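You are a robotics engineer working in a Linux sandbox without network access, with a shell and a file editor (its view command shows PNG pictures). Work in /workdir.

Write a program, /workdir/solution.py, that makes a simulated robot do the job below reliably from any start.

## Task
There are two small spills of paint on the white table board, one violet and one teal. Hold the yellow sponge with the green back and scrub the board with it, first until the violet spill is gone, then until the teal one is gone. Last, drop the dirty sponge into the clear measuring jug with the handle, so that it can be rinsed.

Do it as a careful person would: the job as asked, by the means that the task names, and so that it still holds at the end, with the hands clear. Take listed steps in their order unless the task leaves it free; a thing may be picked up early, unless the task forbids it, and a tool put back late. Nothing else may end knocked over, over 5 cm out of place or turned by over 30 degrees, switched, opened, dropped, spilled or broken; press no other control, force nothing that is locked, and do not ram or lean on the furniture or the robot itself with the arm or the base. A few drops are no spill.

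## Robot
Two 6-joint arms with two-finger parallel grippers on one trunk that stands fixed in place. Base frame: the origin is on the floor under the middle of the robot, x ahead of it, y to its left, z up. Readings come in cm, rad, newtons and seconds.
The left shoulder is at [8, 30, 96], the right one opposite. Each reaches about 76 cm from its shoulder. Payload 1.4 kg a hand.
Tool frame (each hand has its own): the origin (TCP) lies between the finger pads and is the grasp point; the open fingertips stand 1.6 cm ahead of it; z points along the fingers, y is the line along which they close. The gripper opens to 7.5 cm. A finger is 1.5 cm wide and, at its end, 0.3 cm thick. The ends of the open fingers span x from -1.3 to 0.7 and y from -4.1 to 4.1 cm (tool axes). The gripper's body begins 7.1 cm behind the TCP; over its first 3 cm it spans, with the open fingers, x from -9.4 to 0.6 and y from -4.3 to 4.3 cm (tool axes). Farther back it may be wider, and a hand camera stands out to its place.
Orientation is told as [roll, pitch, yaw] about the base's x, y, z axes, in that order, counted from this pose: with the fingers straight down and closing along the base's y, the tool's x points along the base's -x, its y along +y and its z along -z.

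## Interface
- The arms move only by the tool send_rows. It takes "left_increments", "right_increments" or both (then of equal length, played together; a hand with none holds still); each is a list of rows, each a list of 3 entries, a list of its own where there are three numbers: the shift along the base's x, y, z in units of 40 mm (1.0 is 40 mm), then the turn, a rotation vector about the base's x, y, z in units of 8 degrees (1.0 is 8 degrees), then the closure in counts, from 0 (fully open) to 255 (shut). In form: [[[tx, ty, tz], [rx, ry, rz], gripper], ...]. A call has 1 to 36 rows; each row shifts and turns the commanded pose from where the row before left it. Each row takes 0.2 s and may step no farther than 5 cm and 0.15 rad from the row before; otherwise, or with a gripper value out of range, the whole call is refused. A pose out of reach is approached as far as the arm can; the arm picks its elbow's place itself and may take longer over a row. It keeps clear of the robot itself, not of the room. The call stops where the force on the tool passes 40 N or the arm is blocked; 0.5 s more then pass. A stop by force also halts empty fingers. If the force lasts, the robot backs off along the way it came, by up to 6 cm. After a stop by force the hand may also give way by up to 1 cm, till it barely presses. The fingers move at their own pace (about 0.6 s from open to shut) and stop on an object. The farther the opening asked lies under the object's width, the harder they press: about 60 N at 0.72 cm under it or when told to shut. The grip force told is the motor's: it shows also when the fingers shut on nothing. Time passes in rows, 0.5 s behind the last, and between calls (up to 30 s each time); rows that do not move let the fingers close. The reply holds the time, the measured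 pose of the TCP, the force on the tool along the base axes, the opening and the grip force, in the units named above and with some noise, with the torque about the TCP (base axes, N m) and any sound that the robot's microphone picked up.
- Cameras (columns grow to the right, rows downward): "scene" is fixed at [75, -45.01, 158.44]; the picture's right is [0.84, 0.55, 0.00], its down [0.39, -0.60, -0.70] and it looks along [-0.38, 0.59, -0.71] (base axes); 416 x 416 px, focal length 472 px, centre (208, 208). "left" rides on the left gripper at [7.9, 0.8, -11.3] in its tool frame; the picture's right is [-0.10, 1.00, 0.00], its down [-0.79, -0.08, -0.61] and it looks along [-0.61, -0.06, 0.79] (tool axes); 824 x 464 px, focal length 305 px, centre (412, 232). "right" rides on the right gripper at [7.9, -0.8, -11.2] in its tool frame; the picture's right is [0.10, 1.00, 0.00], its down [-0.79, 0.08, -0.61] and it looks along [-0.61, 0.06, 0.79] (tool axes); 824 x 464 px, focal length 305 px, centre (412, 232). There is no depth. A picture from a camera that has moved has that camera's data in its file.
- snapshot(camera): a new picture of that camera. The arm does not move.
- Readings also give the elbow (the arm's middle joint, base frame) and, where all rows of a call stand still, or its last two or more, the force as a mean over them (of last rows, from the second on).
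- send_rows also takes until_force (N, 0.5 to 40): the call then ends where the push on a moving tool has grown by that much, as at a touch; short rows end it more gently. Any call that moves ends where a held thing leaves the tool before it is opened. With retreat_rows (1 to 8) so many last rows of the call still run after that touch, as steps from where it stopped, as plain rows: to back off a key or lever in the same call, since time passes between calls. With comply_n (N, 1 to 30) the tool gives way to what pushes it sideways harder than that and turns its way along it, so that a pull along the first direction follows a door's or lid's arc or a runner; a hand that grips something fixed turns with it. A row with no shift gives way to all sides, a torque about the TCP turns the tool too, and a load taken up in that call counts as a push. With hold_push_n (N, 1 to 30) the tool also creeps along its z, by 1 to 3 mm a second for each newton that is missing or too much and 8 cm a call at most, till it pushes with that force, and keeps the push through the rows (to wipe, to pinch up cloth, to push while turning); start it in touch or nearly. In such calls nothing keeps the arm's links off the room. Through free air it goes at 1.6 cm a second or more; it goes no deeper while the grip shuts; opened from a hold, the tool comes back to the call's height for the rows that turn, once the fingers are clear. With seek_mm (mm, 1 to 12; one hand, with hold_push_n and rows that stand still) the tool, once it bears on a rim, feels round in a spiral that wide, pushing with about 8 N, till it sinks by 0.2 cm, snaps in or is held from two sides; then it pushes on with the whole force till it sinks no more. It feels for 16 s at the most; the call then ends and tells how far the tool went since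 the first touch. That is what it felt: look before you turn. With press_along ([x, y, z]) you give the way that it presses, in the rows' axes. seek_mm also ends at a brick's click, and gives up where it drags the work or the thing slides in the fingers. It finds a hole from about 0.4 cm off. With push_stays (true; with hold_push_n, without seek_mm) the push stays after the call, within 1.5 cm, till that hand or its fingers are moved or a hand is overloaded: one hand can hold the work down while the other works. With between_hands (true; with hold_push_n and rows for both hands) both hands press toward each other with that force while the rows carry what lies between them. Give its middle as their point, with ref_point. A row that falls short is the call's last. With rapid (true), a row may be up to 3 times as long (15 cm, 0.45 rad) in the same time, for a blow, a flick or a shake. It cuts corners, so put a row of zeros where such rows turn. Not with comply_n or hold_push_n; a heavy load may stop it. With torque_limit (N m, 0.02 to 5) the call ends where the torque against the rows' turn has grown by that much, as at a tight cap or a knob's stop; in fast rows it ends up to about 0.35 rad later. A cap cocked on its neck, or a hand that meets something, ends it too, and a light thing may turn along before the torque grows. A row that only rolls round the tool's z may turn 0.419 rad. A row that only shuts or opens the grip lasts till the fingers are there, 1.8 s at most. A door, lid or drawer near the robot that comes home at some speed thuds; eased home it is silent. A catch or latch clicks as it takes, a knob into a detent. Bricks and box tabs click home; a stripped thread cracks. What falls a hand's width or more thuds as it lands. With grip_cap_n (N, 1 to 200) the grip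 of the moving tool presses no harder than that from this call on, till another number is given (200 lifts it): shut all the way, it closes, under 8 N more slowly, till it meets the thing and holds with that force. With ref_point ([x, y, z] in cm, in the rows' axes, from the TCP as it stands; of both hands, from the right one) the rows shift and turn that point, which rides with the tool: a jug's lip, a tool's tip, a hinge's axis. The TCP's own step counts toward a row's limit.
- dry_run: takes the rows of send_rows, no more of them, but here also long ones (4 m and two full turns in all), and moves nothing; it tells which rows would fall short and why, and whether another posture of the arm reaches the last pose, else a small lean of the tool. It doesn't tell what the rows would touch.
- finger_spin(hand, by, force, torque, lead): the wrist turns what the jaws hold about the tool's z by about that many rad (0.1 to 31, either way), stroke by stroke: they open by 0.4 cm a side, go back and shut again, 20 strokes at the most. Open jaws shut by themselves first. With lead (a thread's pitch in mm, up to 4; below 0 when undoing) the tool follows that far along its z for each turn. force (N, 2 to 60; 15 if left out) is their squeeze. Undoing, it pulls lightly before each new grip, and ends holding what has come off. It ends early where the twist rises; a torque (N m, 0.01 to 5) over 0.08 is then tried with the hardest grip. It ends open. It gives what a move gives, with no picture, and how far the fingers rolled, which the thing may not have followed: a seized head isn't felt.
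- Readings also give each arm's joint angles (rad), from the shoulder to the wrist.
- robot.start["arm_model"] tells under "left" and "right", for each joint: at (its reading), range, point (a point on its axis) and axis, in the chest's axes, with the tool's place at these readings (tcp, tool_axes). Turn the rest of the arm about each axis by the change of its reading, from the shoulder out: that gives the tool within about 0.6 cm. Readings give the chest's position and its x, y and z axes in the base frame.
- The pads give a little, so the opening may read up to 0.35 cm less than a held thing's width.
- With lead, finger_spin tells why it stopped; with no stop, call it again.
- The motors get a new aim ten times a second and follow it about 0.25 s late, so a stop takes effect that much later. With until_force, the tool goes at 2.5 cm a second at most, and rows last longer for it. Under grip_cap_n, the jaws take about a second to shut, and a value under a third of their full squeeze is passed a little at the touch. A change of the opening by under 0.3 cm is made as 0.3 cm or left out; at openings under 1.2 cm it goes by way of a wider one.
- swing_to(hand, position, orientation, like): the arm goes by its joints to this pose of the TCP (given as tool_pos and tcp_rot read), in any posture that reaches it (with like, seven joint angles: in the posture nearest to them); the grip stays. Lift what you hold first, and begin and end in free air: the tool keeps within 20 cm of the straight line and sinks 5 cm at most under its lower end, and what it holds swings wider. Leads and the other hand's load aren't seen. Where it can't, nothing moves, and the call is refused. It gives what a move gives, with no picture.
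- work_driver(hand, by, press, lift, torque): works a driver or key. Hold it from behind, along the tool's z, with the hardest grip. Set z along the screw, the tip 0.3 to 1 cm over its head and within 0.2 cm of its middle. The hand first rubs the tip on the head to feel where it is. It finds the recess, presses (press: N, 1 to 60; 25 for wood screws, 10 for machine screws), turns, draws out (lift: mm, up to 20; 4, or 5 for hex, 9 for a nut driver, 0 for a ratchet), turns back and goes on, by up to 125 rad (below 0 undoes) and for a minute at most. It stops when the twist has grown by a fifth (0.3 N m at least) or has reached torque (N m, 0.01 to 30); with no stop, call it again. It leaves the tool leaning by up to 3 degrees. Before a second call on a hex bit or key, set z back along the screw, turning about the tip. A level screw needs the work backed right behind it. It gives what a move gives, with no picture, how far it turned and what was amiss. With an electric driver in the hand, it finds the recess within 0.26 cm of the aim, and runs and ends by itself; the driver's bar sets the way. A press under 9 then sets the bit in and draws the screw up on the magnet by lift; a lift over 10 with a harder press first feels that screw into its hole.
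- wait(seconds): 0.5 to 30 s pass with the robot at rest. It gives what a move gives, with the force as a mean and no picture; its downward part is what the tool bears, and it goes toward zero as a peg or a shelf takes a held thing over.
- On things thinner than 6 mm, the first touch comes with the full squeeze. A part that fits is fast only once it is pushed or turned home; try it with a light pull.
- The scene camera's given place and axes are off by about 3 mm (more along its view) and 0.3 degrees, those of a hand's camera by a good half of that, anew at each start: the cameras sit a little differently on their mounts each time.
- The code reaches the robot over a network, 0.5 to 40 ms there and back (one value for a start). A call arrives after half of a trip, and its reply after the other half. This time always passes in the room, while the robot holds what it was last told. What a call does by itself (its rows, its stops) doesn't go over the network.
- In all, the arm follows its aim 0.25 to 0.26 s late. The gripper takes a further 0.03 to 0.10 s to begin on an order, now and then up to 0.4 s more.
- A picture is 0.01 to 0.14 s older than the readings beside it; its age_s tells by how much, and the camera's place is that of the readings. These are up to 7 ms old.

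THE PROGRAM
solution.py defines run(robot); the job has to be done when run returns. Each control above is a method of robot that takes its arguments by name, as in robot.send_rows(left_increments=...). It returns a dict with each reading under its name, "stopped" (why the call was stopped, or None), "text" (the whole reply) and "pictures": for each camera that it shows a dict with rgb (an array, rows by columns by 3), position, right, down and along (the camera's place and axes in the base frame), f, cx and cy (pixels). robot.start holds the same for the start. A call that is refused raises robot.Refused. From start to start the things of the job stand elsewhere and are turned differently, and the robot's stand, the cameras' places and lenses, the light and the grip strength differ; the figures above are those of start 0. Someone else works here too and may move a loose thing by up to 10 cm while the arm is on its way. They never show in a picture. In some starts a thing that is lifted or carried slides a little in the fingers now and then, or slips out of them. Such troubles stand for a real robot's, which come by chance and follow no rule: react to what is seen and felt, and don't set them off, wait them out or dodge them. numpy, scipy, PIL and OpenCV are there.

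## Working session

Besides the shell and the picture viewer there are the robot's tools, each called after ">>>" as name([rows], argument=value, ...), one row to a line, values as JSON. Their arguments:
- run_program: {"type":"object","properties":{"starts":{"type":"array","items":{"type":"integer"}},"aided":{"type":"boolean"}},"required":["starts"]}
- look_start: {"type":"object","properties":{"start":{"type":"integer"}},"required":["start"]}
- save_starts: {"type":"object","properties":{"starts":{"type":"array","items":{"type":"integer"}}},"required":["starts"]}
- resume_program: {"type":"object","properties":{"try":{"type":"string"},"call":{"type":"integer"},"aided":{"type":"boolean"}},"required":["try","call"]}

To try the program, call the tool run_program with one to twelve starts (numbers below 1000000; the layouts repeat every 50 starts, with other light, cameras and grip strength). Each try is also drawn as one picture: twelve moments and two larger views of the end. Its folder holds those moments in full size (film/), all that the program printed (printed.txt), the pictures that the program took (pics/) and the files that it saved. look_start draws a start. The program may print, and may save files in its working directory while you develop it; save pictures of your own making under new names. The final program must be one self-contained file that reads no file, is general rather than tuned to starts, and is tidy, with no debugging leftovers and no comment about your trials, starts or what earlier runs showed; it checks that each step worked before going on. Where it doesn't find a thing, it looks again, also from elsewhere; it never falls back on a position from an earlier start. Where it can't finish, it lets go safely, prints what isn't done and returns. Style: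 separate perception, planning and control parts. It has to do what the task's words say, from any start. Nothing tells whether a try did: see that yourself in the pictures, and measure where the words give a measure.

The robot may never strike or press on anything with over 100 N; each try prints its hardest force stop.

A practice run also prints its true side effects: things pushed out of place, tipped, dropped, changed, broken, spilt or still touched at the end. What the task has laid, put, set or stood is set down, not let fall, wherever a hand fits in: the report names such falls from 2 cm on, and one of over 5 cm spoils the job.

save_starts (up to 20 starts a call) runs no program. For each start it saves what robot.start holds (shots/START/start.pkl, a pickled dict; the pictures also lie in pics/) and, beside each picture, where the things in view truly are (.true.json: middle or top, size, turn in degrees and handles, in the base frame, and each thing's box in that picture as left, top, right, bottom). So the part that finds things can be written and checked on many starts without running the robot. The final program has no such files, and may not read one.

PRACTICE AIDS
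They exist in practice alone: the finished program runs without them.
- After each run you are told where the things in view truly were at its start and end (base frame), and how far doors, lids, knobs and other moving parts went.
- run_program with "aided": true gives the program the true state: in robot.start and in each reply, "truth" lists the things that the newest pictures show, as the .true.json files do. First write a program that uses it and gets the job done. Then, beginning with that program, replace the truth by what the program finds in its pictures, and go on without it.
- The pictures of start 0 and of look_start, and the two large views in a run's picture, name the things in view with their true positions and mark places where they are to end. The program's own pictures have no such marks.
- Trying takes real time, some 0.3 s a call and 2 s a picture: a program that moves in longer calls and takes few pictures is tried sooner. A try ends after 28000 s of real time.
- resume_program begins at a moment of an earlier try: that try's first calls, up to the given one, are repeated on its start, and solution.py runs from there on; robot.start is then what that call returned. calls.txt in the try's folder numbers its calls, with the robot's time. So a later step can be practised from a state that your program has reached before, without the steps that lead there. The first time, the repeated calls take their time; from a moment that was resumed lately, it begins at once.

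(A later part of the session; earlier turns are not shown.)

```bash
cd /workdir && cat src/a_head.py src/b_perception.py
```

```text
"""Scrub the violet and then the teal spill off the board, and drop the sponge into the jug.

Lengths are in cm and angles in rad. A pose is a 4 x 4 matrix in the base frame as the
scene camera sees it. The arms' own readings are centimetres and degrees off that frame,
so each arm is calibrated on the things that its hand camera sees.
"""
from contextlib import suppress
from dataclasses import dataclass, replace
from functools import cached_property
from itertools import islice, product

import cv2
import numpy as np
from scipy.ndimage import grey_dilation
from scipy.optimize import least_squares
from scipy.spatial.distance import cdist
from scipy.spatial.transform import Rotation

BOARD_Z = 76.0
SEARCH_RANGE = 42.0                         # how far from the middle of the work things are sought
SPONGE_SIZE = np.array([9.1, 6.15, 3.2])
SPONGE_BACK = 0.9                           # thickness of the green layer
JUG_HEIGHT = 14.5
JUG_FOOT_RADIUS, JUG_RIM_RADIUS, JUG_SPOUT_RADIUS = 4.95, 6.0, 7.2
RIM_Z = BOARD_Z + JUG_HEIGHT
OPEN = 7.5                                  # the widest opening of the fingers
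COLOURS = ("violet", "teal")
UP = np.array([0.0, 0.0, 1.0])
deg = np.radians


class Setback(Exception):
    """A step did not work out; it may be tried again after a fresh look."""


class Shortfall(Setback):
    """An arm did not get to where it was sent."""


class Slip(Setback):
    """The robot stopped as it felt the sponge go. A soft sponge may only have given a little."""


# ======================================================================================
# Geometry
# ======================================================================================

def pose(axes=np.eye(3), position=(0.0, 0.0, 0.0)):
    matrix = np.eye(4)
    matrix[:3, :3], matrix[:3, 3] = axes, position
    return matrix


def turn(vector):
    return cv2.Rodrigues(np.asarray(vector, float))[0]


def carry(frame, points):
    return np.asarray(points) @ frame[:3, :3].T + frame[:3, 3]


def balls_at(points, radius):
    """Balls, as rows of x, y, z and radius."""
    return np.column_stack([points, np.full(len(points), radius)])


def carry_balls(frame, balls):
    return np.column_stack([carry(frame, balls[:, :3]), balls[:, 3]])


def unit(vectors):
    return vectors / (np.linalg.norm(vectors, axis=-1, keepdims=True) + 1e-9)


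def moved(frame, shift, spin=(0.0, 0.0, 0.0)):
    """The pose shifted, and turned about its own origin, along the base axes."""
    return pose(turn(spin) @ frame[:3, :3], frame[:3, 3] + shift)


def step_between(start, end):
    """The shift and the rotation vector that take one pose to the other."""
    spin = Rotation.from_matrix(end[:3, :3] @ start[:3, :3].T).as_rotvec()
    return end[:3, 3] - start[:3, 3], spin


def is_near(first, second, distance, angle):
    shift, spin = step_between(first, second)
    return np.linalg.norm(shift) <= distance and np.linalg.norm(spin) <= angle


def interpolate(start, end, distance, angle):
    """Poses on the straight way to the end, no farther apart than the given steps."""
    shift, spin = step_between(start, end)
    count = int(max(np.linalg.norm(shift) / distance, np.linalg.norm(spin) / angle)) + 1
    return [moved(start, shift * k / count, spin * k / count) for k in range(1, count + 1)]


def heading(angle):
    return np.stack([np.cos(angle), np.sin(angle), np.zeros_like(angle)], -1)


def on_board(xy, height=0.0):
    return np.insert(np.asarray(xy, float), 2, BOARD_Z + height, axis=-1)


def hand_axes(yaw, tilt, lean=0.0):
    """Tool axes for fingers that point down, then swing by tilt towards the heading yaw."""
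    return turn(UP * yaw) @ turn([0, -tilt, 0]) @ turn([lean, 0, 0]) @ np.diag([-1.0, 1.0, -1.0])


def box_corners(half):
    return np.array(list(product((-1, 1), repeat=3))) * half


def square_grid(centre, radius, step):
    offsets = np.arange(-radius, radius + step / 2, step)
    return np.stack(np.meshgrid(centre[0] + offsets, centre[1] + offsets, indexing="ij"), -1)


def round_grid(centre, radius, step):
    grid = square_grid(centre, radius, step).reshape(-1, 2)
    return grid[np.linalg.norm(grid - centre[:2], axis=1) <= radius + 0.01]


def hull_of(points):
    return points[cv2.convexHull(points.astype(np.float32), returnPoints=False)[:, 0]]


def distance_outside(hull, points):
    normals = unit(np.roll(hull, -1, 0) - hull)[:, ::-1] * [1, -1]
    if np.sum((hull.mean(0) - hull) * normals) > 0:
        normals = -normals
    return (points @ normals.T - np.sum(hull * normals, 1)).max(-1)


def sight_blocked(eye, rays, balls):
    """Which of the sight lines pass through a ball."""
    towards = balls[:, :3] - eye
    tangent = np.sum(towards ** 2, axis=1) - balls[:, 3] ** 2
    return (rays @ towards[tangent > 0].T > np.sqrt(tangent[tangent > 0])).any(-1)


def room_between(balls, others):
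    return np.min(cdist(balls[:, :3], others[:, :3]) - balls[:, 3:] - others[:, 3])


# ======================================================================================
# Perception
# ======================================================================================

def disc(radius):
    return cv2.getStructuringElement(cv2.MORPH_ELLIPSE, (2 * radius + 1, 2 * radius + 1))


def grown(mask, radius):
    return cv2.dilate(mask.astype(np.uint8), disc(radius)) > 0


def despeckled(mask):
    return cv2.morphologyEx(mask.astype(np.uint8), cv2.MORPH_OPEN, np.ones((3, 3))) > 0


def blobs(mask, least_pixels):
    count, labels, stats, _ = cv2.connectedComponentsWithStats(mask.astype(np.uint8))
    return [labels == k for k in range(1, count) if stats[k, cv2.CC_STAT_AREA] >= least_pixels]


def filled_hull(mask):
    hull = cv2.convexHull(np.argwhere(mask)[:, ::-1].astype(np.int32))
    return cv2.fillConvexPoly(np.zeros(mask.shape, np.uint8), hull, 1) > 0


def is_white(log_colour):
    return (log_colour.min(2) > -0.55) & (np.ptp(log_colour, axis=2) < 0.16)


def pixels_of(mask):
    return np.argwhere(mask)[:, ::-1] + 0.5


def camera_pose(picture):
    axes = np.column_stack([picture[name] for name in ("right", "down", "along")])
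    return pose(axes, picture["position"])


class View:
    """A picture with its camera's pose, balls for the arms in its way, and the middle of the work."""

    def __init__(self, picture, frame, balls, site):
        self.frame, self.eye, self.balls, self.site = frame, frame[:3, 3], balls, site
        self.rgb = np.asarray(picture["rgb"])
        self.focal = picture["f"]
        self.centre = np.array([picture["cx"], picture["cy"]])

    def search_grid(self, step):
        return square_grid(self.site, SEARCH_RANGE, step)

    def is_searched(self, places):
        return np.abs(places[..., :2] - self.site).max(-1) <= SEARCH_RANGE

    def depth(self, points):
        return (points - self.eye) @ self.frame[:3, 2]

    def project(self, points):
        local = (points - self.eye) @ self.frame[:3, :3]
        return self.centre + self.focal * local[..., :2] / np.maximum(local[..., 2:], 0.5)

    def rays(self, pixels):
        flat = (pixels - self.centre) / self.focal
        return unit(flat @ self.frame[:3, :2].T + self.frame[:3, 2])

    def at_height(self, pixels, z):
        rays = self.rays(pixels)
        return self.eye + rays * (z - self.eye[2]) / np.minimum(rays[..., 2:], -1e-3)

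    def sample(self, image, points):
        """The image's values at a 2-D array of points; NaN outside the picture."""
        pixels = (self.project(points) - 0.5).astype(np.float32)
        return cv2.remap(image, pixels[..., 0], pixels[..., 1], cv2.INTER_LINEAR,
                         borderValue=(np.nan,) * 3)

    @cached_property
    def coarse_pixels(self):
        height, width = self.rgb.shape[:2]
        return np.dstack(np.meshgrid(np.arange(2, width, 4), np.arange(2, height, 4)))

    @cached_property
    def colour(self):
        """The picture scaled so that the board is a neutral white of about 1."""
        few = self.rgb[2::4, 2::4].astype(np.float32)
        over_board = self.is_searched(self.at_height(self.coarse_pixels, BOARD_Z))
        pale = few[over_board & (few.min(2) > 0.7 * few.max(2)) & (few.max(2) > 80)]
        pale = pale if len(pale) > 50 else few.reshape(-1, 3)
        white = np.median(pale[pale.sum(1) >= np.median(pale.sum(1))], 0)
        return cv2.GaussianBlur((self.rgb + np.float32(2)) / (white + 2), (0, 0), 0.7)

    @cached_property
    def hsv(self):
        return cv2.split(cv2.cvtColor(self.colour, cv2.COLOR_RGB2HSV))

    @cached_property
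    def green(self):
        """Plainly green pixels, and the paler ones joined to them: at a slant the back has a sheen."""
        hue, saturation, value = self.hsv
        plain = despeckled((hue > 85) & (hue < 168) & (saturation > 0.2) & (value > 0.08))
        pale = despeckled((hue > 110) & (hue < 168) & (saturation > 0.1) & (value > 0.2) & (value < 0.6))
        labels = cv2.connectedComponents((plain | pale).astype(np.uint8))[1]
        return np.isin(labels, np.unique(labels[plain]))

    @cached_property
    def sponge_coloured(self):
        hue, saturation, value = self.hsv
        yellow = (hue > 42) & (hue <= 85) & (saturation > 0.33) & (value > 0.15)
        both = (yellow | self.green).astype(np.uint8)
        return despeckled(cv2.morphologyEx(both, cv2.MORPH_CLOSE, np.ones((3, 3))))

    @cached_property
    def dark(self):
        """Pixels of the robot's dark grey."""
        _, saturation, value = self.hsv
        return despeckled((value < 0.36) & (saturation < 0.25) & ~self.sponge_coloured)

    @cached_property
    def blocked(self):
        """Pixels that the arms may cover."""
        coarse = sight_blocked(self.eye, self.rays(self.coarse_pixels), self.balls).astype(np.uint8)
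        return cv2.resize(coarse, self.rgb.shape[1::-1], interpolation=cv2.INTER_NEAREST) > 0

    @cached_property
    def log_colour(self):
        """The logarithm of the colour; NaN where the arms or the sponge are in the way."""
        hidden = self.blocked | grown(self.sponge_coloured, 2)
        return np.where(hidden[..., None], np.float32(np.nan), np.log(self.colour))

    @cached_property
    def shade_slope(self):
        """The gradient of the log brightness, per pixel."""
        shade = cv2.GaussianBlur(self.log_colour.mean(2), (3, 3), 0.6)
        return np.dstack([cv2.Sobel(shade, -1, 1, 0), cv2.Sobel(shade, -1, 0, 1)]) / 8

    def board_map(self, grid):
        """The log colour of the board at a grid of places, as seen from straight above."""
        return self.sample(self.log_colour, on_board(grid))

    def covered(self, places, surface, radius):
        """Which places are seen through, or just past, a thing with these points on it."""
        return sight_blocked(self.eye, unit(places - self.eye), balls_at(surface, radius))


# ---- The sponge ----------------------------------------------------------------------

def rounded_slab(bottom, top, radius=0.6, bevel=0.18):
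    """Points on a layer of the sponge, in the sponge's own axes (z towards its back)."""
    arc = np.linspace(0, np.pi / 2, 4)
    rings = ((bottom, bevel), (bottom + bevel, 0), (top - bevel, 0), (top, bevel))
    return np.array([[sx * (SPONGE_SIZE[0] / 2 - radius + (radius - inset) * np.cos(a)),
                      sy * (SPONGE_SIZE[1] / 2 - radius + (radius - inset) * np.sin(a)), z]
                     for (z, inset), sx, sy, a in product(rings, (-1, 1), (-1, 1), arc)])


SEAM_Z = SPONGE_SIZE[2] / 2 - SPONGE_BACK
WHOLE_SLAB = rounded_slab(-SPONGE_SIZE[2] / 2, SPONGE_SIZE[2] / 2)
GREEN_SLAB = rounded_slab(SEAM_Z, SPONGE_SIZE[2] / 2)
YELLOW_SLAB = rounded_slab(-SPONGE_SIZE[2] / 2, SEAM_Z)
WAYS_TO_LIE = (np.eye(3), turn([np.pi, 0, 0]), turn([np.pi / 2, 0, 0]), turn([0, np.pi / 2, 0]))


@dataclass(frozen=True)
class Sponge:
    frame: np.ndarray       # at its middle, with z upwards when it rests on the board
    lie: np.ndarray         # its own axes within that frame

    @property
    def centre(self):
        return self.frame[:3, 3]

    @property
    def half(self):
        return np.abs(self.lie) @ SPONGE_SIZE / 2

    @property
    def corners(self):
        return carry(self.frame, box_corners(self.half))

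    def carried(self, frame):
        return replace(self, frame=frame @ self.frame)

    def turned(self, angle):
        """The same sponge, described in a frame that is turned about its z."""
        spin = turn(UP * angle)
        return Sponge(self.frame @ pose(spin), spin.T @ self.lie)

    def outlines(self, view):
        """Hulls in the picture of the whole and of the nearer layer; and if that is green."""
        own = self.frame @ pose(self.lie)
        green_nearer = (view.eye - self.centre) @ own[:3, 2] > SEAM_Z
        slabs = (WHOLE_SLAB, GREEN_SLAB if green_nearer else YELLOW_SLAB)
        return [hull_of(view.project(carry(own, slab))) for slab in slabs], green_nearer


class SpongePatch:
    """A green and yellow patch of a picture, to which the sponge's shape is fitted."""

    def __init__(self, view, mask):
        self.view, self.mask = view, mask
        self.green = mask & view.green
        self.middle = pixels_of(mask).mean(0)

    @cached_property
    def edges(self):
        """Free outline points of the whole, of its yellow part and of its green part."""
        cut_off = grown(self.view.dark, 3)
        cut_off[:2], cut_off[-2:], cut_off[:, :2], cut_off[:, -2:] = True, True, True, True
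        found = []
        for mask in (self.mask, despeckled(self.mask & ~self.green), self.green):
            lines = cv2.findContours(mask.astype(np.uint8), cv2.RETR_EXTERNAL, cv2.CHAIN_APPROX_NONE)[0]
            line = max(lines, key=len)[:, 0] if lines else np.zeros((0, 2), int)
            line = line[~cut_off[line[:, 1], line[:, 0]]]
            found.append(line[::1 + len(line) // 200] + 0.5)
        return found

    def agreement(self, sponge):
        """The share (0 to 1) of the pixels on which the shape and the patch agree."""
        (whole, layer), green_nearer = sponge.outlines(self.view)
        drawn = np.zeros(self.mask.shape, np.uint8)
        for hull, green in ((whole, not green_nearer), (layer, green_nearer)):
            eighths = np.round((hull - 0.5) * 8).astype(np.int32)
            cv2.fillConvexPoly(drawn, eighths, 1 + int(green), shift=3)
        counted = self.mask | ((drawn > 0) & ~self.view.dark)
        return np.mean(drawn[counted] == self.mask[counted] * (1 + self.green[counted]))

    def fit(self, guess, lift_spread, tilt_spread):
        """The pose near the guess whose outlines lie best on those of the patch."""
        spread = np.array([5.0, 5.0, lift_spread, tilt_spread, tilt_spread, 0.5])
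        layer_edge = self.edges[1 + int(guess.outlines(self.view)[1])]

        def candidate(change):
            return replace(guess, frame=moved(guess.frame, change[:3], change[3:]))

        def misfit(change):
            (whole, layer), _ = candidate(change).outlines(self.view)
            return np.concatenate([distance_outside(whole, self.edges[0]) + 0.5,
                                   distance_outside(layer, layer_edge) + 0.5, change / spread])

        change = np.zeros(6)
        for softness in (15.0, 1.0):
            change = least_squares(misfit, change, loss="soft_l1", f_scale=softness,
                                   x_scale=np.minimum(spread, [1, 1, 1, 0.1, 0.1, 0.1]), max_nfev=25).x
        return candidate(change)

    def resting_sponge(self):
        """The best fit among the ways in which the sponge can rest on the board."""
        fits = []
        for lie in WAYS_TO_LIE:
            centre = self.view.at_height(self.middle, BOARD_Z + Sponge(np.eye(4), lie).half[2])
            guesses = [Sponge(pose(turn(UP * yaw), centre), lie) for yaw in deg(np.arange(0, 360, 20))]
            fits.append(self.fit(max(guesses, key=self.agreement), 0.0005, 0.0001))
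            if self.agreement(fits[-1]) > 0.85:
                break
        return max(fits, key=self.agreement)


def sponge_patches(view):
    """The green and yellow patches of a picture, largest first."""
    return [SpongePatch(view, mask) for mask in sorted(blobs(view.sponge_coloured, 60), key=np.sum)[::-1]]


def find_sponge(view, least_agreement=0.75):
    """The sponge where it rests on the board, or None."""
    best = None
    for patch in sponge_patches(view):
        place = view.at_height(patch.middle, BOARD_Z + 2)
        area = patch.mask.sum() * (view.depth(place) / view.focal) ** 2
        if view.is_searched(place) and 12 < area < 160:
            sponge = patch.resting_sponge()
            if patch.agreement(sponge) >= least_agreement:
                best, least_agreement = sponge, patch.agreement(sponge)
    return best


def track_sponge(view, expected, least_agreement=0.8):
    """The sponge's full pose as a hand camera sees it near the expected one, or None."""
    distance = np.linalg.norm(expected.centre - view.eye)
    for patch in sponge_patches(view)[:8]:
        shift = view.eye + distance * view.rays(patch.middle) - expected.centre
        if np.linalg.norm(shift) < 2.0 + 0.2 * distance:
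            shifted = replace(expected, frame=moved(expected.frame, shift))
            sponge = patch.fit(max(expected, shifted, key=patch.agreement), 3.0, 0.1)
            if patch.agreement(sponge) >= least_agreement:
                return sponge
    return None


# ---- The paint -----------------------------------------------------------------------

MAP_STEP = 0.15


@dataclass(frozen=True)
class Spill:
    centre: np.ndarray
    radius: float
    whole: bool             # seen with nothing in the way


def tint(log_colour, colour):
    """How strongly a log colour leans towards violet or teal."""
    red, green, blue = np.moveaxis(log_colour, -1, 0)
    if colour == "violet":
        return np.minimum(blue - green, 3 * (red - green) + 0.03)
    return np.minimum(green - red, 1.5 * (blue - red)) - 2 * np.maximum(np.abs(blue - green) - 0.2, 0)


def find_spill(view, colour):
    """The puddle of that colour, or None. Unlike other things, it has bare board all round it.

    Glare can whiten all but a puddle's edge, so the hull of the tinted pixels is taken.
    """
    grid = view.search_grid(MAP_STEP)
    board = view.board_map(grid)
    unseen = np.isnan(board[..., 0])
    board = np.nan_to_num(board)
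    strength, white = tint(board, colour), is_white(board)
    tinted = (strength > 0.07) & (board.max(2) > -1.6)
    best, best_weight = None, 0.0
    for blob in blobs(grown(tinted, 4), 400):
        inside = filled_hull(blob & tinted)
        ring = grown(inside, 12) & ~grown(inside, 5) & ~unseen
        area, whole = inside.sum() * MAP_STEP ** 2, not unseen[grown(inside, 3)].any()
        weight = np.minimum(strength[blob & tinted], 0.4).sum() * (3 if whole else 1)
        bare = ring.any() and white[ring].mean() > 0.88 and board[ring].mean(1).std() < 0.14
        if bare and 6 < area < 70 and weight > best_weight:
            centre = grid[inside].mean(0)
            radius = np.linalg.norm(grid[inside] - centre, axis=1).max()
            if radius < 6.5:
                best, best_weight = Spill(centre, radius, whole), weight
    return best


def smooth_known(values, known, sigma):
    weight = cv2.GaussianBlur(known.astype(np.float32), (0, 0), sigma) + 1e-6
    total = cv2.GaussianBlur(np.where(known[..., None], values, 0).astype(np.float32), (0, 0), sigma)
    return total / weight[..., None]


def paint_left(before, after, spill, colour, grid):
    """Masks on the grid: where paint or a smear is left, and where that could be judged.

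    The board is compared with a picture from before the scrubbing, with the puddle painted
    out, so that old stains and shadows do not count.
    """
    old, new = before.board_map(grid), after.board_map(grid)
    around = np.linalg.norm(grid - spill.centre, axis=-1) < spill.radius + 1.2
    bare = smooth_known(old, (old.min(2) > -0.9) & ~around, 1.5 / MAP_STEP)
    odd = around & ~(np.abs(old - bare).max(2) < 0.05)
    puddle = grown(sum(blobs(odd, 1.5 / MAP_STEP ** 2), np.zeros_like(odd)), 2)
    known = (old.min(2) > -0.9) & ~puddle
    judged = ~grown(np.isnan(new[..., 0]) | ~(known | puddle), 3)
    old = np.where(known[..., None], old, bare)
    new = cv2.GaussianBlur(np.where(np.isnan(new), old, new), (0, 0), 1.0)
    old = cv2.GaussianBlur(old, (0, 0), 1.0)
    new -= smooth_known(new - old, judged & (np.abs(new - old).max(2) < 0.3), 4.0 / MAP_STEP)
    slack = disc(int(0.6 / MAP_STEP))
    darker = cv2.erode(old.mean(2), slack) - new.mean(2)
    tinted = tint(new, colour) - cv2.dilate(tint(old, colour), slack)
    return judged & ((darker > 0.05) | (tinted > 0.05)), judged


def find_remains(befores, afters, spill, colour, jug):
    """What scrubbing has left, largest first, and which share of the spill's place was in sight."""
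    grid = square_grid(spill.centre, 12.0, MAP_STEP)
    distance = np.linalg.norm(grid - spill.centre, axis=-1)
    marks = seen = np.zeros(distance.shape, bool)
    for before, after in zip(befores, afters):
        clear = ~after.covered(on_board(grid), jug.surface, 1.5) & (distance < 10.5)
        mask, judged = paint_left(before, after, spill, colour, grid)
        marks, seen = marks | (mask & clear), seen | (judged & clear)
    found = [Spill(grid[blob].mean(0), MAP_STEP * np.sqrt(blob.sum() / np.pi), True)
             for blob in blobs(marks, 0.12 / MAP_STEP ** 2)]
    return sorted(found, key=lambda mark: -mark.radius), seen[distance < spill.radius + 1].mean()


# ---- The board and the other things on it --------------------------------------------

@dataclass(frozen=True)
class Board:
    outline: np.ndarray     # as far as it is seen
    clutter: np.ndarray     # points round whatever else is on it


def find_board(views, sponge, spills):
    """The board as the first view shows it. Other things are where no view shows it bare."""
    grid = views[0].search_grid(0.5)
    scene, *others = [view.board_map(grid) for view in views]
    # An arm in front of the board cuts it in parts. Those with a spill belong to it like the largest.
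    largest, *parts = sorted((grid[blob] for blob in blobs(is_white(scene), 1)), key=len, reverse=True)
    parts = [part for part, spill in product(parts, spills)
             if cdist(part, [spill.centre]).min() < spill.radius + 2.0]
    outline = hull_of(np.vstack([largest] + parts))
    taken = (distance_outside(outline, grid) < -2.0) & ~is_white(scene) & ~np.isnan(scene[..., 0])
    for other in others:
        taken &= grown(~is_white(other), 5)
    from_sponge = np.abs(carry(np.linalg.inv(sponge.frame), on_board(grid)))[..., :2]
    taken &= np.any(from_sponge > sponge.half[:2] + 1.2, axis=-1)
    for spill in spills:
        taken &= np.linalg.norm(grid - spill.centre, axis=-1) > spill.radius + 2.0
    taken = despeckled(taken)
    return Board(outline, grid[taken & grown(~taken, 1)])


# ---- The jug -------------------------------------------------------------------------

HANDLE_UPRIGHT = np.linspace([9.7, 10.2], [9.6, 4.0], 10)       # radius and height
HANDLE_LINE = np.vstack([np.linspace([6.3, 11.2], [8.9, 11.2], 5), HANDLE_UPRIGHT])
HANDLE_HALF_WIDTH, HANDLE_HALF_THICKNESS = 1.0, 0.4


def jug_radius(height):
    return JUG_FOOT_RADIUS + (JUG_RIM_RADIUS - JUG_FOOT_RADIUS) * height / JUG_HEIGHT


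def round_axis(axis, angle, radius, height):
    """Points at these angles, radii and heights round upright axes on the board."""
    return np.stack(np.broadcast_arrays(axis[..., 0] + radius * np.cos(angle),
                                        axis[..., 1] + radius * np.sin(angle), BOARD_Z + height), -1)


@dataclass(frozen=True)
class Jug:
    axis: np.ndarray
    handles: np.ndarray     # the headings in which the handle may point

    @cached_property
    def surface(self):
        """Points on the wall, and wherever the handle and the spout may be."""
        heights, handles = np.linspace(0, JUG_HEIGHT, 9)[:, None], self.handles[:, None]
        parts = [round_axis(self.axis, deg(np.arange(0, 360, 15)), jug_radius(heights), heights),
                 round_axis(self.axis, handles + np.pi, JUG_SPOUT_RADIUS, JUG_HEIGHT)]
        parts += [round_axis(self.axis, handles + aside, *(HANDLE_LINE[::2].T + 0.6))
                  for aside in (-0.1, 0.1)]
        return np.vstack([part.reshape(-1, 3) for part in parts])


def edge_marks(view, curves):
    """Per curve, from -1 to 1: how much of it runs on a picture edge that is darker on its left.

    Also tells which share of the curve is in sight.
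    """
    normals = unit(np.gradient(view.project(curves), axis=1))[..., ::-1] * [-1, 1]
    slope = view.sample(view.shade_slope, curves)
    marks = np.sum(unit(slope) * normals, -1) ** 5 * np.minimum(np.linalg.norm(slope, axis=-1) / 0.015, 1)
    return np.nan_to_num(marks).mean(1), np.isfinite(marks).mean(1)


def jug_scores(view, places):
    """How well the jug's outline fits at each place, up to 1.

    Each layer of the clear wall darkens what lies behind it by a few per cent, in a sharp step.
    """
    towards = view.eye[:2] - places
    azimuth = np.arctan2(towards[:, 1:], towards[:, :1])
    grazing = jug_radius(view.eye[2] - BOARD_Z) / np.linalg.norm(towards, axis=1, keepdims=True)
    spread = np.arccos(np.minimum(grazing, 0.95))
    arc, side = np.linspace(-1, 1, 14), np.linspace(0.08, 0.92, 8) * JUG_HEIGHT
    score = seen = 0.0
    for weight, angle, height in ((0.22, spread * arc, 0.0),                    # the foot
                                  (0.18, spread, side), (0.18, -spread, side[::-1]),
                                  (0.27, np.pi + (np.pi - spread) * arc, JUG_HEIGHT),
                                  (-0.15, 0.8 * spread * arc, JUG_HEIGHT)):     # the near rim
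        curves = round_axis(places[:, None], azimuth + angle, jug_radius(height), height)
        marks, share = edge_marks(view, curves)
        score, seen = score + weight * marks, seen + abs(weight) * share
    return score / np.maximum(seen, 0.75)


def handle_scores(view, axis, headings):
    """For each heading, from 0 to 1: whether the handle is there, a band darker than both its sides."""
    line = round_axis(axis, headings[:, None], *HANDLE_UPRIGHT.T)
    across = unit(np.cross(np.gradient(line, axis=1), line - view.eye))
    broadside = np.abs(np.sum(across * heading(headings[:, None] + np.pi / 2), -1, keepdims=True))
    across *= HANDLE_HALF_THICKNESS + (HANDLE_HALF_WIDTH - HANDLE_HALF_THICKNESS) * broadside
    scores = []
    for shift in np.linspace(-0.5, 0.5, 5):
        shades = [view.sample(view.log_colour, line + (shift + offset) * across).mean(-1)
                  for offset in (-1.5, 1.5, -1.0, 1.0)]
        weaker, stronger = np.sort(np.nan_to_num(np.subtract(shades[:2], shades[2:])), axis=0)
        evenness = np.maximum(weaker, 0) / np.maximum(stronger, 0.07)
        scores.append(np.mean(evenness * (stronger < 0.3), axis=1))
    return np.max(scores, axis=0)


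def find_jug(views, near=None):
    """The jug where the views agree on it, or None. The first view is trusted most."""
    grid = views[0].search_grid(0.5) if near is None else square_grid(near, 14.0, 0.5)
    maps = [jug_scores(view, grid.reshape(-1, 2)).reshape(grid.shape[:2]) for view in views]
    votes = sum(np.maximum(cv2.dilate(scores, disc(3)) - 0.2, 0) for scores in maps)
    places = square_grid(grid.reshape(-1, 2)[votes.argmax()], 3.0, 0.1).reshape(-1, 2)
    scores = np.array([jug_scores(view, places) for view in views])
    axes, weights = places[scores.argmax(1)], np.maximum(scores.max(1) - 0.3, 0)
    if weights.sum() < 0.2:
        return None
    headings = deg(np.arange(0, 360, 2))
    handle = sum(grey_dilation(handle_scores(view, axis, headings), 5, mode="wrap") ** 2
                 for view, axis, weight in zip(views, axes, weights) if weight > 0)
    likely = handle >= 0.55 * handle.max() - 0.04
    weights[0] *= 3
    return Jug(np.average(axes, axis=0, weights=weights ** 2), headings[::2][likely[::2]])


def is_sponge_in_jug(views, jug):
    """Whether two views or more see the sponge's colours low in the jug, and none sees it outside."""
    inside, sightings = on_board(jug.axis, 4.5), 0
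    for view in views:
        rays = [view.rays(pixels_of(mask).mean(0)) for mask in blobs(view.sponge_coloured, 25)]
        sightings += any(np.linalg.norm(np.cross(ray, inside - view.eye)) < 3.5 for ray in rays)
    resting = find_sponge(views[0], 0.8)
    return sightings >= 2 and not (resting and np.linalg.norm(resting.centre[:2] - jug.axis) > 7.5)
```

```bash
cd /workdir && cat src/c_planning.py
```

```text
# ======================================================================================
# Planning
# ======================================================================================

BARRED = 1000.0         # the cost from which on a pose cannot be used
HOVER = 7.0             # how high above the board the hand and its load travel, at the least
EDGE_MARGIN = 7.0       # how far inside the board's edge the sponge is best carried
CLUTTER_HEIGHT = 5.5    # how tall the other things near the work are taken to be
SCRUB_RADIUS, ROWS_PER_LAP = 4.5, 18
COMPASS = deg(np.arange(0, 360, 30))
BEAM_MIDDLE, BEAM_HALF = np.array([4.0, 0.0, 82.5]), np.array([12.0, 42.0, 2.5])    # it bears the arms
LIMB_RADIUS = 5.0
NEAR_BODY = 45.0        # the x up to which a hand can meet the robot's own body
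PRESS = 1.5             # how far the soft arm is sent beyond what it presses on, at the most
LOOKOUTS = 4
PERCHES = ((30.0, 42.0, 106.0), (28.0, 34.0, 110.0), (38.0, 40.0, 108.0), (38.0, 24.0, 110.0),
           (30.0, 16.0, 110.0))     # x, |y| and z of a hand that is high up and near the robot
PERCH_LIMIT = 50.0                  # the |y| beyond which a wall may stand
GRASP_TILTS = deg([24, 18, 30, 36, 11, 4, -3, -10])
DRAG_LENGTH, DRAG_OPENING = 9.0, 2.0
FINGERTIP = np.array([-0.6, 0.0, 1.6])
SQUEEZED_OUT = 0.6      # how far the pinch pushes the sponge along the fingers
FINGER_BALLS = np.array([[-0.3, 0.2, 0.9, 0.9], [-0.5, 0.5, -0.7, 1.1], [-0.6, 0.8, -2.4, 1.3],
                         [-0.7, 1.1, -4.3, 1.5], [-0.8, 1.3, -6.3, 1.8], [-2.6, 0.7, -2.4, 1.4],
                         [-4.2, 1.0, -4.9, 2.0], [-6.6, 1.0, -5.8, 1.7], [-8.5, 0.9, -6.9, 1.6]])
BODY_BALLS = np.array([[-1.2, y, -8.6, 2.3] for y in (-3.0, 0.0, 3.0)]
                      + [[-6.0, y, -8.8, 3.4] for y in (-2.0, 2.0)]
                      + [[-4.3, 0.0, -12.5, 4.0], [-4.3, 0.0, -17.0, 4.0], [-10.0, 0.0, -16.6, 4.0],
                         [1.5, 0.0, -13.5, 1.6], [4.8, 0.0, -13.0, 1.6], [8.4, 0.0, -12.2, 2.2]])


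def pinch_opening(sponge):
    """The opening that squashes the sponge to about half its width, for a firm hold."""
    return 1.04 * sponge.half[1]


def hand_balls(held=None, opening=OPEN):
    """Balls in tool axes that fill the hand, its camera and the sponge that it may hold."""
    finger = FINGER_BALLS + [0, (opening if held is None else pinch_opening(held)) / 2, 0, 0]
    balls = [BODY_BALLS, finger, finger * [1, -1, 1, 1]]
    if held is not None:
        middles = list(product(*(np.linspace(1 - half, half - 1, int(half) + 1) for half in held.half)))
        balls.append(balls_at(carry(held.frame, middles), 1.45))
    return np.vstack(balls)


@dataclass(frozen=True)
class Sighting:
    """The directions, in a hand camera's axes, in which known places were seen."""
    angles: np.ndarray
    places: np.ndarray
    directions: np.ndarray


class Kinematics:
    """An arm's joints, with the offsets that make their readings agree with the world."""

    def __init__(self, start, side):
        model = start["arm_model"][side]
        chest = pose(np.transpose(start["chest axes"]), start["chest position"])
        self.joints = [k for k, axis in enumerate(model["axis"]) if any(axis)]
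        self.rest, self.limits, points, axes = (np.array(model[key], float)[self.joints]
                                                for key in ("at", "range", "point", "axis"))
        self.points, self.axes = carry(chest, points), unit(axes) @ chest[:3, :3].T
        self.tool = chest @ pose(np.transpose(model["tool_axes"]), model["tcp"])
        self.camera = np.linalg.inv(self.tool) @ camera_pose(start["pictures"][side])
        self.base, shoulder, elbow, forearm_end, side_joint, roll_joint = self.points
        wrist = roll_joint + self.axes[5] * ((side_joint - roll_joint) @ self.axes[5])
        self.wrist = carry(np.linalg.inv(self.tool), wrist)
        self.shoulder = complex(np.hypot(*(shoulder - self.base)[:2]), (shoulder - self.base)[2])
        self.lengths = np.linalg.norm(np.diff([shoulder, elbow, forearm_end, wrist], axis=0), axis=1)
        self.signs = np.sign(self.axes[range(6), [2, 1, 1, 1, 0, 2]])
        self.zeros = self.rest - self.signs * self.posture(self.tool)
        self.limits[2, 0] = self.zeros[2] + 0.2         # the elbow is kept from straightening
        self.offsets, self.shift, self.sightings = np.zeros(6), np.zeros(3), []

    def posture(self, tool):
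        """Azimuth, shoulder, elbow bend and the three wrist angles for a pose of the tool.

        The bend is negative where the pose is out of reach.
        """
        upper, fore, link = self.lengths
        wrist = carry(tool, self.wrist) - self.base
        azimuth = np.arctan2(wrist[1], wrist[0])
        hand = hand_axes(0.0, 0.0) @ tool[:3, :3].T @ turn(UP * azimuth)
        pitch, side, roll = (np.arctan2(hand[2, 0], hand[2, 2]), -np.arcsin(np.clip(hand[2, 1], -1, 1)),
                             np.arctan2(hand[0, 1], hand[1, 1]))
        reach = complex(np.hypot(*wrist[:2]), wrist[2]) + 1j * link * np.exp(-1j * pitch) - self.shoulder
        cosine = (abs(reach) ** 2 - upper ** 2 - fore ** 2) / (2 * upper * fore)
        bend = np.arccos(max(cosine, -1.0)) if cosine < 1 else 1 - cosine
        shoulder = -np.angle(reach) - np.angle(upper + fore * np.exp(1j * bend))
        return np.array([azimuth, shoulder, bend, pitch - shoulder - bend, side, roll])

    def solve(self, tool):
        """The joint readings at which the tool truly has this pose."""
        unshifted = pose(tool[:3, :3], tool[:3, 3] - self.shift)
        return self.zeros + self.signs * self.posture(unshifted) - self.offsets

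    def margin(self, angles):
        """The least angle that a joint has left; negative when out of range."""
        return min(np.min(angles - self.limits[:, 0]), np.min(self.limits[:, 1] - angles),
                   angles[2] + self.offsets[2] - self.limits[2, 0])

    def links(self, angles):
        frames = [np.eye(4)]
        for point, axis, angle in zip(self.points, self.axes, angles - self.rest):
            spin = turn(axis * angle)
            frames.append(frames[-1] @ pose(spin, point - spin @ point))
        return frames[1:]

    def read_pose(self, angles):
        """The tool's pose as the robot itself reckons it."""
        return self.links(angles)[-1] @ self.tool

    def true_pose(self, angles):
        return moved(self.read_pose(angles + self.offsets), self.shift)

    def halfway(self, first, last):
        """The pose between two others. The wrist cannot always turn the shorter way round."""
        turned = self.true_pose((self.solve(first) + self.solve(last)) / 2)
        return pose(turned[:3, :3], (first[:3, 3] + last[:3, 3]) / 2)

    def balls(self, angles, held=None):
        """Balls that fill the whole arm."""
        joints = [carry(link, point) + self.shift
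                  for link, point in zip(self.links(angles + self.offsets), self.points)]
        middles = np.vstack([np.linspace(a, b, 7) for a, b in zip(joints[1:3], joints[2:4])])
        return np.vstack([balls_at(middles, LIMB_RADIUS),
                          carry_balls(self.true_pose(angles), hand_balls(held))])

    def room_from_body(self, tool, balls):
        """The hand's room from the beam and the upper arm, both truly and as the robot reckons it."""
        angles, rooms = self.solve(tool), []
        for links in (self.links(angles), self.links(angles + self.offsets)):
            hand = carry_balls(links[-1] @ self.tool, balls)
            shoulder, elbow = carry(links[1], self.points[1]), carry(links[2], self.points[2])
            limb = np.vstack([self.base, self.base - 4 * UP, np.linspace(shoulder, elbow, 7)])
            beyond = np.maximum(np.abs(hand[:, :3] - BEAM_MIDDLE) - BEAM_HALF, 0)
            rooms += [np.min(np.linalg.norm(beyond, axis=1) - hand[:, 3]) - 1.5,
                      room_between(hand, balls_at(limb, LIMB_RADIUS))]
        return min(rooms)

    def calibrate(self, sightings):
        """Fit the joint offsets and a small shift of the base to all that was sighted so far."""
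        self.sightings += sightings
        spread = np.repeat([deg(3.5), 0.7], [6, 3])

        def misfit(values):
            self.offsets, self.shift = values[:6], values[6:]
            errors = [values / spread]
            for sighting in self.sightings:
                camera = self.true_pose(sighting.angles) @ self.camera
                local = carry(np.linalg.inv(camera), sighting.places)
                noise = deg(0.3) + 0.15 / np.linalg.norm(local, axis=1, keepdims=True)
                errors.append(((unit(local) - sighting.directions) / noise).ravel())
            return np.concatenate(errors)

        misfit(least_squares(misfit, np.zeros(9), loss="soft_l1", f_scale=2.0, x_scale=spread).x)


@dataclass(frozen=True)
class Plan:
    cost: float
    tool: np.ndarray
    sponge: Sponge = None       # for a grasp: the sponge, with x along the hand's heading
    radii: np.ndarray = None    # for scrubbing: the room to move, round the COMPASS
    shift: np.ndarray = None    # for dragging: the way to go


def cheapest(plans):
    return min(plans, key=lambda plan: plan.cost)


def tightness(value, ample):
    return BARRED * (1 - value / ample) if value < 0 else max(0.0, 1 - value / ample) ** 2


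def backed_off(tool, distance):
    return moved(tool, -distance * tool[:3, 2])


def grasp_pose(sponge, tilt, lean=0.0):
    depth = 0.8 if sponge.half[2] < 2 else 1.8
    return sponge.frame @ pose(hand_axes(0.0, tilt, lean), UP * (sponge.half[2] - depth))


def held_in(tool, sponge, forward=SQUEEZED_OUT):
    """The sponge in tool axes once the pads have centred it, squared it and pushed it forward."""
    inside = np.linalg.inv(tool) @ sponge.frame
    along, across = unit(inside[:3, 0] * [1, 0, 1]), np.array([0.0, 1.0, 0.0])
    axes = np.column_stack([along, across, np.cross(along, across)])
    return replace(sponge, frame=pose(axes, inside[:3, 3] * [1, 0, 1] + [0, 0, forward]))


def holding_over(held, place, yaw, height=0.0):
    """The tool's pose that holds the sponge level at this height above a place."""
    return pose(turn(UP * yaw), on_board(place, held.half[2] + height)) @ np.linalg.inv(held.frame)


def spiral(plan):
    """Poses that rub on the spot first, then sweep ever wider and come back in."""
    laps = np.linspace(0, 9, 9 * ROWS_PER_LAP + 1)
    angles = 2 * np.pi * laps
    room = np.interp(angles, COMPASS, plan.radii, period=2 * np.pi)
    radii = SCRUB_RADIUS * np.interp(laps, [0, 0.5, 2, 5, 7.5, 8.7, 9], [0, 0.45, 0.55, 1, 1, 0.5, 0])
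    return [moved(plan.tool, shift) for shift in np.minimum(radii, room)[:, None] * heading(angles)]


class Planner:
    """Chooses poses for one arm that it can reach and that keep clear of the robot and the things."""

    def __init__(self, kinematics, other_arm, scene_eye, jug, board):
        self.kinematics, self.other_arm, self.scene_eye = kinematics, other_arm, scene_eye
        self.jug, self.board = jug, board

    def bearing(self, place):
        towards = place[:2] - self.kinematics.base[:2]
        return np.arctan2(towards[1], towards[0])

    def room_from_clutter(self, balls):
        low = balls[balls[:, 2] - balls[:, 3] < BOARD_Z + CLUTTER_HEIGHT]
        return np.min(cdist(low[:, :2], self.board.clutter) - low[:, 3:], initial=np.inf)

    def overhang(self, tool):
        """By how much the hand is too near the board's edge for a sponge that slips to stay on it."""
        return max(distance_outside(self.board.outline, tool[:2, 3]) + EDGE_MARGIN, 0.0)

    def is_cramped(self, grasp):
        return grasp.cost >= BARRED or self.room_from_clutter(carry_balls(grasp.tool, hand_balls())) < 0

    def risk(self, tool, balls, gap=0.5, pressing=False):
        """The cost of a pose by how near it comes to the joints' limits, the robot and the things."""
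        cost = tightness(self.kinematics.margin(self.kinematics.solve(tool)), 0.3)
        if tool[0, 3] < NEAR_BODY:
            aims = [tool] + [moved(tool, -UP * (PRESS + 1))] * pressing
            cost += 2 * tightness(min(self.kinematics.room_from_body(aim, balls) for aim in aims), 2.5)
        balls = carry_balls(tool, balls)
        body = balls[:len(BODY_BALLS)]
        cost += tightness(room_between(balls, self.other_arm) - 2.0, 3.0)
        cost += 3 * np.clip(1 - self.room_from_clutter(balls) / 1.5, 0, 3) ** 2
        cost += tightness(np.min(body[:, 2] - body[:, 3]) - BOARD_Z - 2.0, 2.0)
        if self.jug is not None:
            cost += 2 * tightness(room_between(balls, balls_at(self.jug.surface, gap)), 3.0)
        return cost

    def route(self, start, goal, held, over_jug):
        """Waypoints to the goal: straight if that is safe, else higher and nearer to the robot."""
        balls, low, high = hand_balls(held), BOARD_Z + HOVER - 1, RIM_Z + 3

        def lifted(tool, floor, pull=0.0):
            lowest = np.min(carry(tool, balls[:, :3])[:, 2] - balls[:, 3])
            return moved(tool, UP * max(floor - lowest, 0.0) - pull * heading(self.bearing(tool[:3, 3])))

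        def cost(waypoints):
            legs = [interpolate(*ends, 3.0, 0.2) for ends in zip([start] + waypoints, waypoints)]
            return sum(0.1 + self.risk(tool, balls, 1.5) + 0.15 * (held is not None) * self.overhang(tool)
                       for leg in legs for tool in leg)

        routes, floors = [], [high] if over_jug else [low, RIM_Z - 3, high]
        for floor, pull in product(floors, (0.0, 5.0, 12.0, -8.0)):
            first, last = lifted(start, floor, pull), lifted(goal, floor, pull)
            middle = lifted(self.kinematics.halfway(first, last), floor)
            routes += [[first, middle, last, goal], [first, lifted(goal, low), goal]]
            if not over_jug:
                routes.append([lifted(start, low), last, goal])
        return min(routes, key=cost)

    def blind_spots(self, tool, held, points):
        """Two masks: the points that the hand camera misses, and those hidden from the scene camera."""
        camera = tool @ self.kinematics.camera
        local = carry(np.linalg.inv(camera), points)
        arm = self.kinematics.balls(self.kinematics.solve(tool), held) + [0, 0, 0, 0.5]
        missed = (np.any(np.abs(local[:, :2]) > local[:, 2:] * [1.25, 0.7], axis=1)
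                  | sight_blocked(camera[:3, 3], unit(points - camera[:3, 3]), arm))
        hidden = sight_blocked(self.scene_eye, unit(points - self.scene_eye), arm + [0, 0, 0, 1.5])
        return np.array([missed, hidden])

    def lookouts(self, points):
        """Poses out of the way for looking over the points. Each shows what those before it do not."""
        outward, balls, options = np.sign(self.kinematics.base[1]), hand_balls(), []
        for (x, y, z), yaw, tilt in product(PERCHES, deg([-20, 0, 20, 40, 60]), deg([0, 15, 30, 45])):
            tool = pose(hand_axes(-outward * yaw, tilt), (x, outward * y, z))
            if np.max(outward * carry(tool, balls[:, :3])[:, 1] + balls[:, 3]) <= PERCH_LIMIT:
                cost = self.risk(tool, balls) + (PERCH_LIMIT - y + x) / 20
                options.append((Plan(cost, tool), self.blind_spots(tool, None, points)))
        weights, poses = np.ones((2, len(points))), []
        for _ in range(LOOKOUTS):
            weights *= np.array([[3.0], [8.0]]) / weights.sum(1, keepdims=True)
            best, blind = min(options, key=lambda option: option[0].cost + np.sum(weights * option[1]))
            poses.append(best.tool)
            options = [option for option in options if not is_near(option[0].tool, best.tool, 5, deg(25))]
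            weights[~blind] *= 0.1
        return poses

    def calibration_poses(self, sponge):
        """Poses from which the hand camera sees the sponge closely, from different sides."""
        def facing(yaw, tilt, lean, back):
            axes = hand_axes(self.bearing(sponge.centre) + yaw, tilt, lean)
            return pose(axes, sponge.centre + axes @ [1.5, 0.0, -back])

        poses, balls = [], hand_balls()
        for yaw, tilt, lean in deg([[0, 25, 0], [45, 25, 0], [0, 12, 20], [0, 42, 0], [0, 12, -20],
                                    [-45, 25, 0], [0, 0, 0]]):
            options = (facing(yaw, tilt + change, lean, back)
                       for change, back in product(deg([0, -12, 12, -24, 24, -36]), (13, 17, 21, 26)))
            poses += islice((tool for tool in options if self.risk(tool, balls, 3.0) < BARRED), 1)
        return poses

    def grasp(self, sponge, use, tried):
        """The best grasp across the sponge, unlike those tried before; use(held) rates the hold."""
        balls, best = hand_balls(), Plan(np.inf, None)

        def option(side, tilt, lean):
            tool = grasp_pose(side, tilt, lean)
            cost = sum(self.risk(backed_off(tool, back), balls) for back in (0, 5, 10))
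            cost += 4 * sum(is_near(tool, other, 2.0, deg(10)) for other in tried)
            return Plan(cost + 4 * abs(tilt - deg(23)) + (lean / deg(6)) ** 2, tool, side)

        sides = [sponge.turned(angle) for angle in deg([0, 90, 180, 270])]
        for tilt, side in product(GRASP_TILTS, [side for side in sides if 2 * side.half[1] < OPEN]):
            plan = cheapest(option(side, tilt, lean) for lean in deg([0, -5, 5, -10, 10]))
            if plan.cost < min(best.cost, BARRED):
                plan = replace(plan, cost=plan.cost + use(held_in(grasp_pose(side, tilt), side)))
            best = cheapest([best, plan])
        return best

    def drag(self, sponge, goal):
        """The fingertips' pose on top of the sponge, and the shift that draws it into the open."""
        beam = BEAM_MIDDLE + np.linspace(BEAM_HALF * [1, -1, 1], BEAM_HALF, 30)
        obstacles = np.vstack([self.jug.surface[:, :2], self.board.clutter, beam[:, :2]])

        def worth(shift):
            places = (sponge.centre + np.outer([0.3, 0.6, 1.0], shift))[:, :2]
            room = np.minimum(cdist(places, obstacles).min(1),
                              -1.5 * distance_outside(self.board.outline, places))
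            return np.minimum(room, 9.0).sum() - 0.5 * np.linalg.norm(places[-1] - goal)

        shift = max(DRAG_LENGTH * heading(deg(np.arange(0, 360, 15))), key=worth)
        plans, balls = [], hand_balls(opening=DRAG_OPENING)
        # Pressed on its trailing half, the sponge slides; pressed farther ahead, it may roll over.
        for ahead, swing, tilt in product((-0.35, 0.0, 0.35), deg(np.arange(-90, 91, 15)),
                                          deg(np.arange(-10, 51, 10))):
            touch = sponge.centre + UP * sponge.half[2] + ahead * sponge.half[:2].min() * unit(shift)
            axes = hand_axes(self.bearing(touch) + swing, tilt)
            tool = pose(axes, touch - axes @ FINGERTIP)
            cost = sum(self.risk(moved(tool, way), balls, pressing=True)
                       for way in (0, shift / 2, shift, UP * 6))
            cost += 12 * (ahead + 0.35) + abs(swing) + 2 * abs(tilt - deg(25))
            plans.append(Plan(cost, tool, shift=shift))
        return cheapest(plans)

    def free_run(self, tool, balls, way):
        """How far the scrubbing hand may go that way."""
        return next((length for length in np.arange(SCRUB_RADIUS, 0, -0.75)
                     if self.risk(moved(tool, length * way), balls, 1.8, True) < BARRED), 0.0)

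    def scrub(self, held, place):
        """The pose on or just beside the place that leaves the sponge the most room to circle."""
        surface, balls, best = self.jug.surface[:, :2], hand_balls(held), Plan(BARRED, None)
        ways_out = (unit(place - surface[np.linalg.norm(surface - place, axis=1).argmin()]),
                    -heading(self.bearing(place))[:2])
        shifts = [np.zeros(2)] + [distance * way for distance in (1.2, 2.4, 4.0) for way in ways_out]
        for shift, swing in product(shifts, deg([0, 20, -20, 40, -40, 65, -65, 90, -90])):
            cost = shift @ shift + abs(swing)
            tool = holding_over(held, place + shift, self.bearing(place) + swing)
            if cost < best.cost:
                cost += self.risk(tool, balls, 1.2, True) + self.risk(moved(tool, UP * 4), balls, 1.2)
            if cost < best.cost:
                radii = np.array([self.free_run(tool, balls, way) for way in heading(COMPASS)])
                cost += np.mean((SCRUB_RADIUS - radii) ** 2)
                best = cheapest([best, Plan(cost, tool, radii=radii)])
        return best

    def inspection(self, held, site, places):
        """A pose over one of the places from which the hand and scene cameras see the site."""
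        plans, balls, points = [], hand_balls(held), on_board(round_grid(site, 8.0, 2.0))
        for place, swing in product(places, deg([0, 25, -25, 50, -50, 75, -75, 100, -100])):
            tool = holding_over(held, place, self.bearing(place) + swing, HOVER + 2)
            missed, hidden = self.blind_spots(tool, held, points).mean(1)
            distance = np.linalg.norm(points - carry(tool, self.kinematics.camera[:3, 3]), axis=1).mean()
            plans.append(Plan(self.risk(tool, balls, 2.0) + 8 * missed + 3 * hidden + distance / 10
                              + 0.3 * abs(swing) + 0.6 * self.overhang(tool), tool))
        return cheapest(plans)

    def drop(self, held):
        """The pose that holds the sponge steeply, with its lower end in the jug's mouth."""
        plans, balls = [], hand_balls()
        for swing, tilt, dip in product(deg([0, 12, -12, 24, -24, 36, -36]), deg(np.arange(50, 95, 8)),
                                        (2.0, 0.8, -0.5)):
            axes = hand_axes(self.bearing(self.jug.axis) + swing, tilt)
            corners = held.corners @ axes.T
            lower_end = corners[np.argsort(corners[:, 2])[:4]]
            aim = 0.6 * corners.mean(0) + 0.4 * lower_end.mean(0)
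            tool = pose(axes, [*(self.jug.axis - aim[:2]), RIM_Z - dip - corners[:, 2].min()])
            footprint = np.linalg.norm((corners - corners.mean(0))[:, :2], axis=1).max()
            plans.append(Plan(self.risk(tool, balls, 1.0) + self.risk(moved(tool, UP * 5), balls)
                              + 3 * footprint - 0.5 * dip + abs(swing) - 13, tool))
        return cheapest(plans)
```

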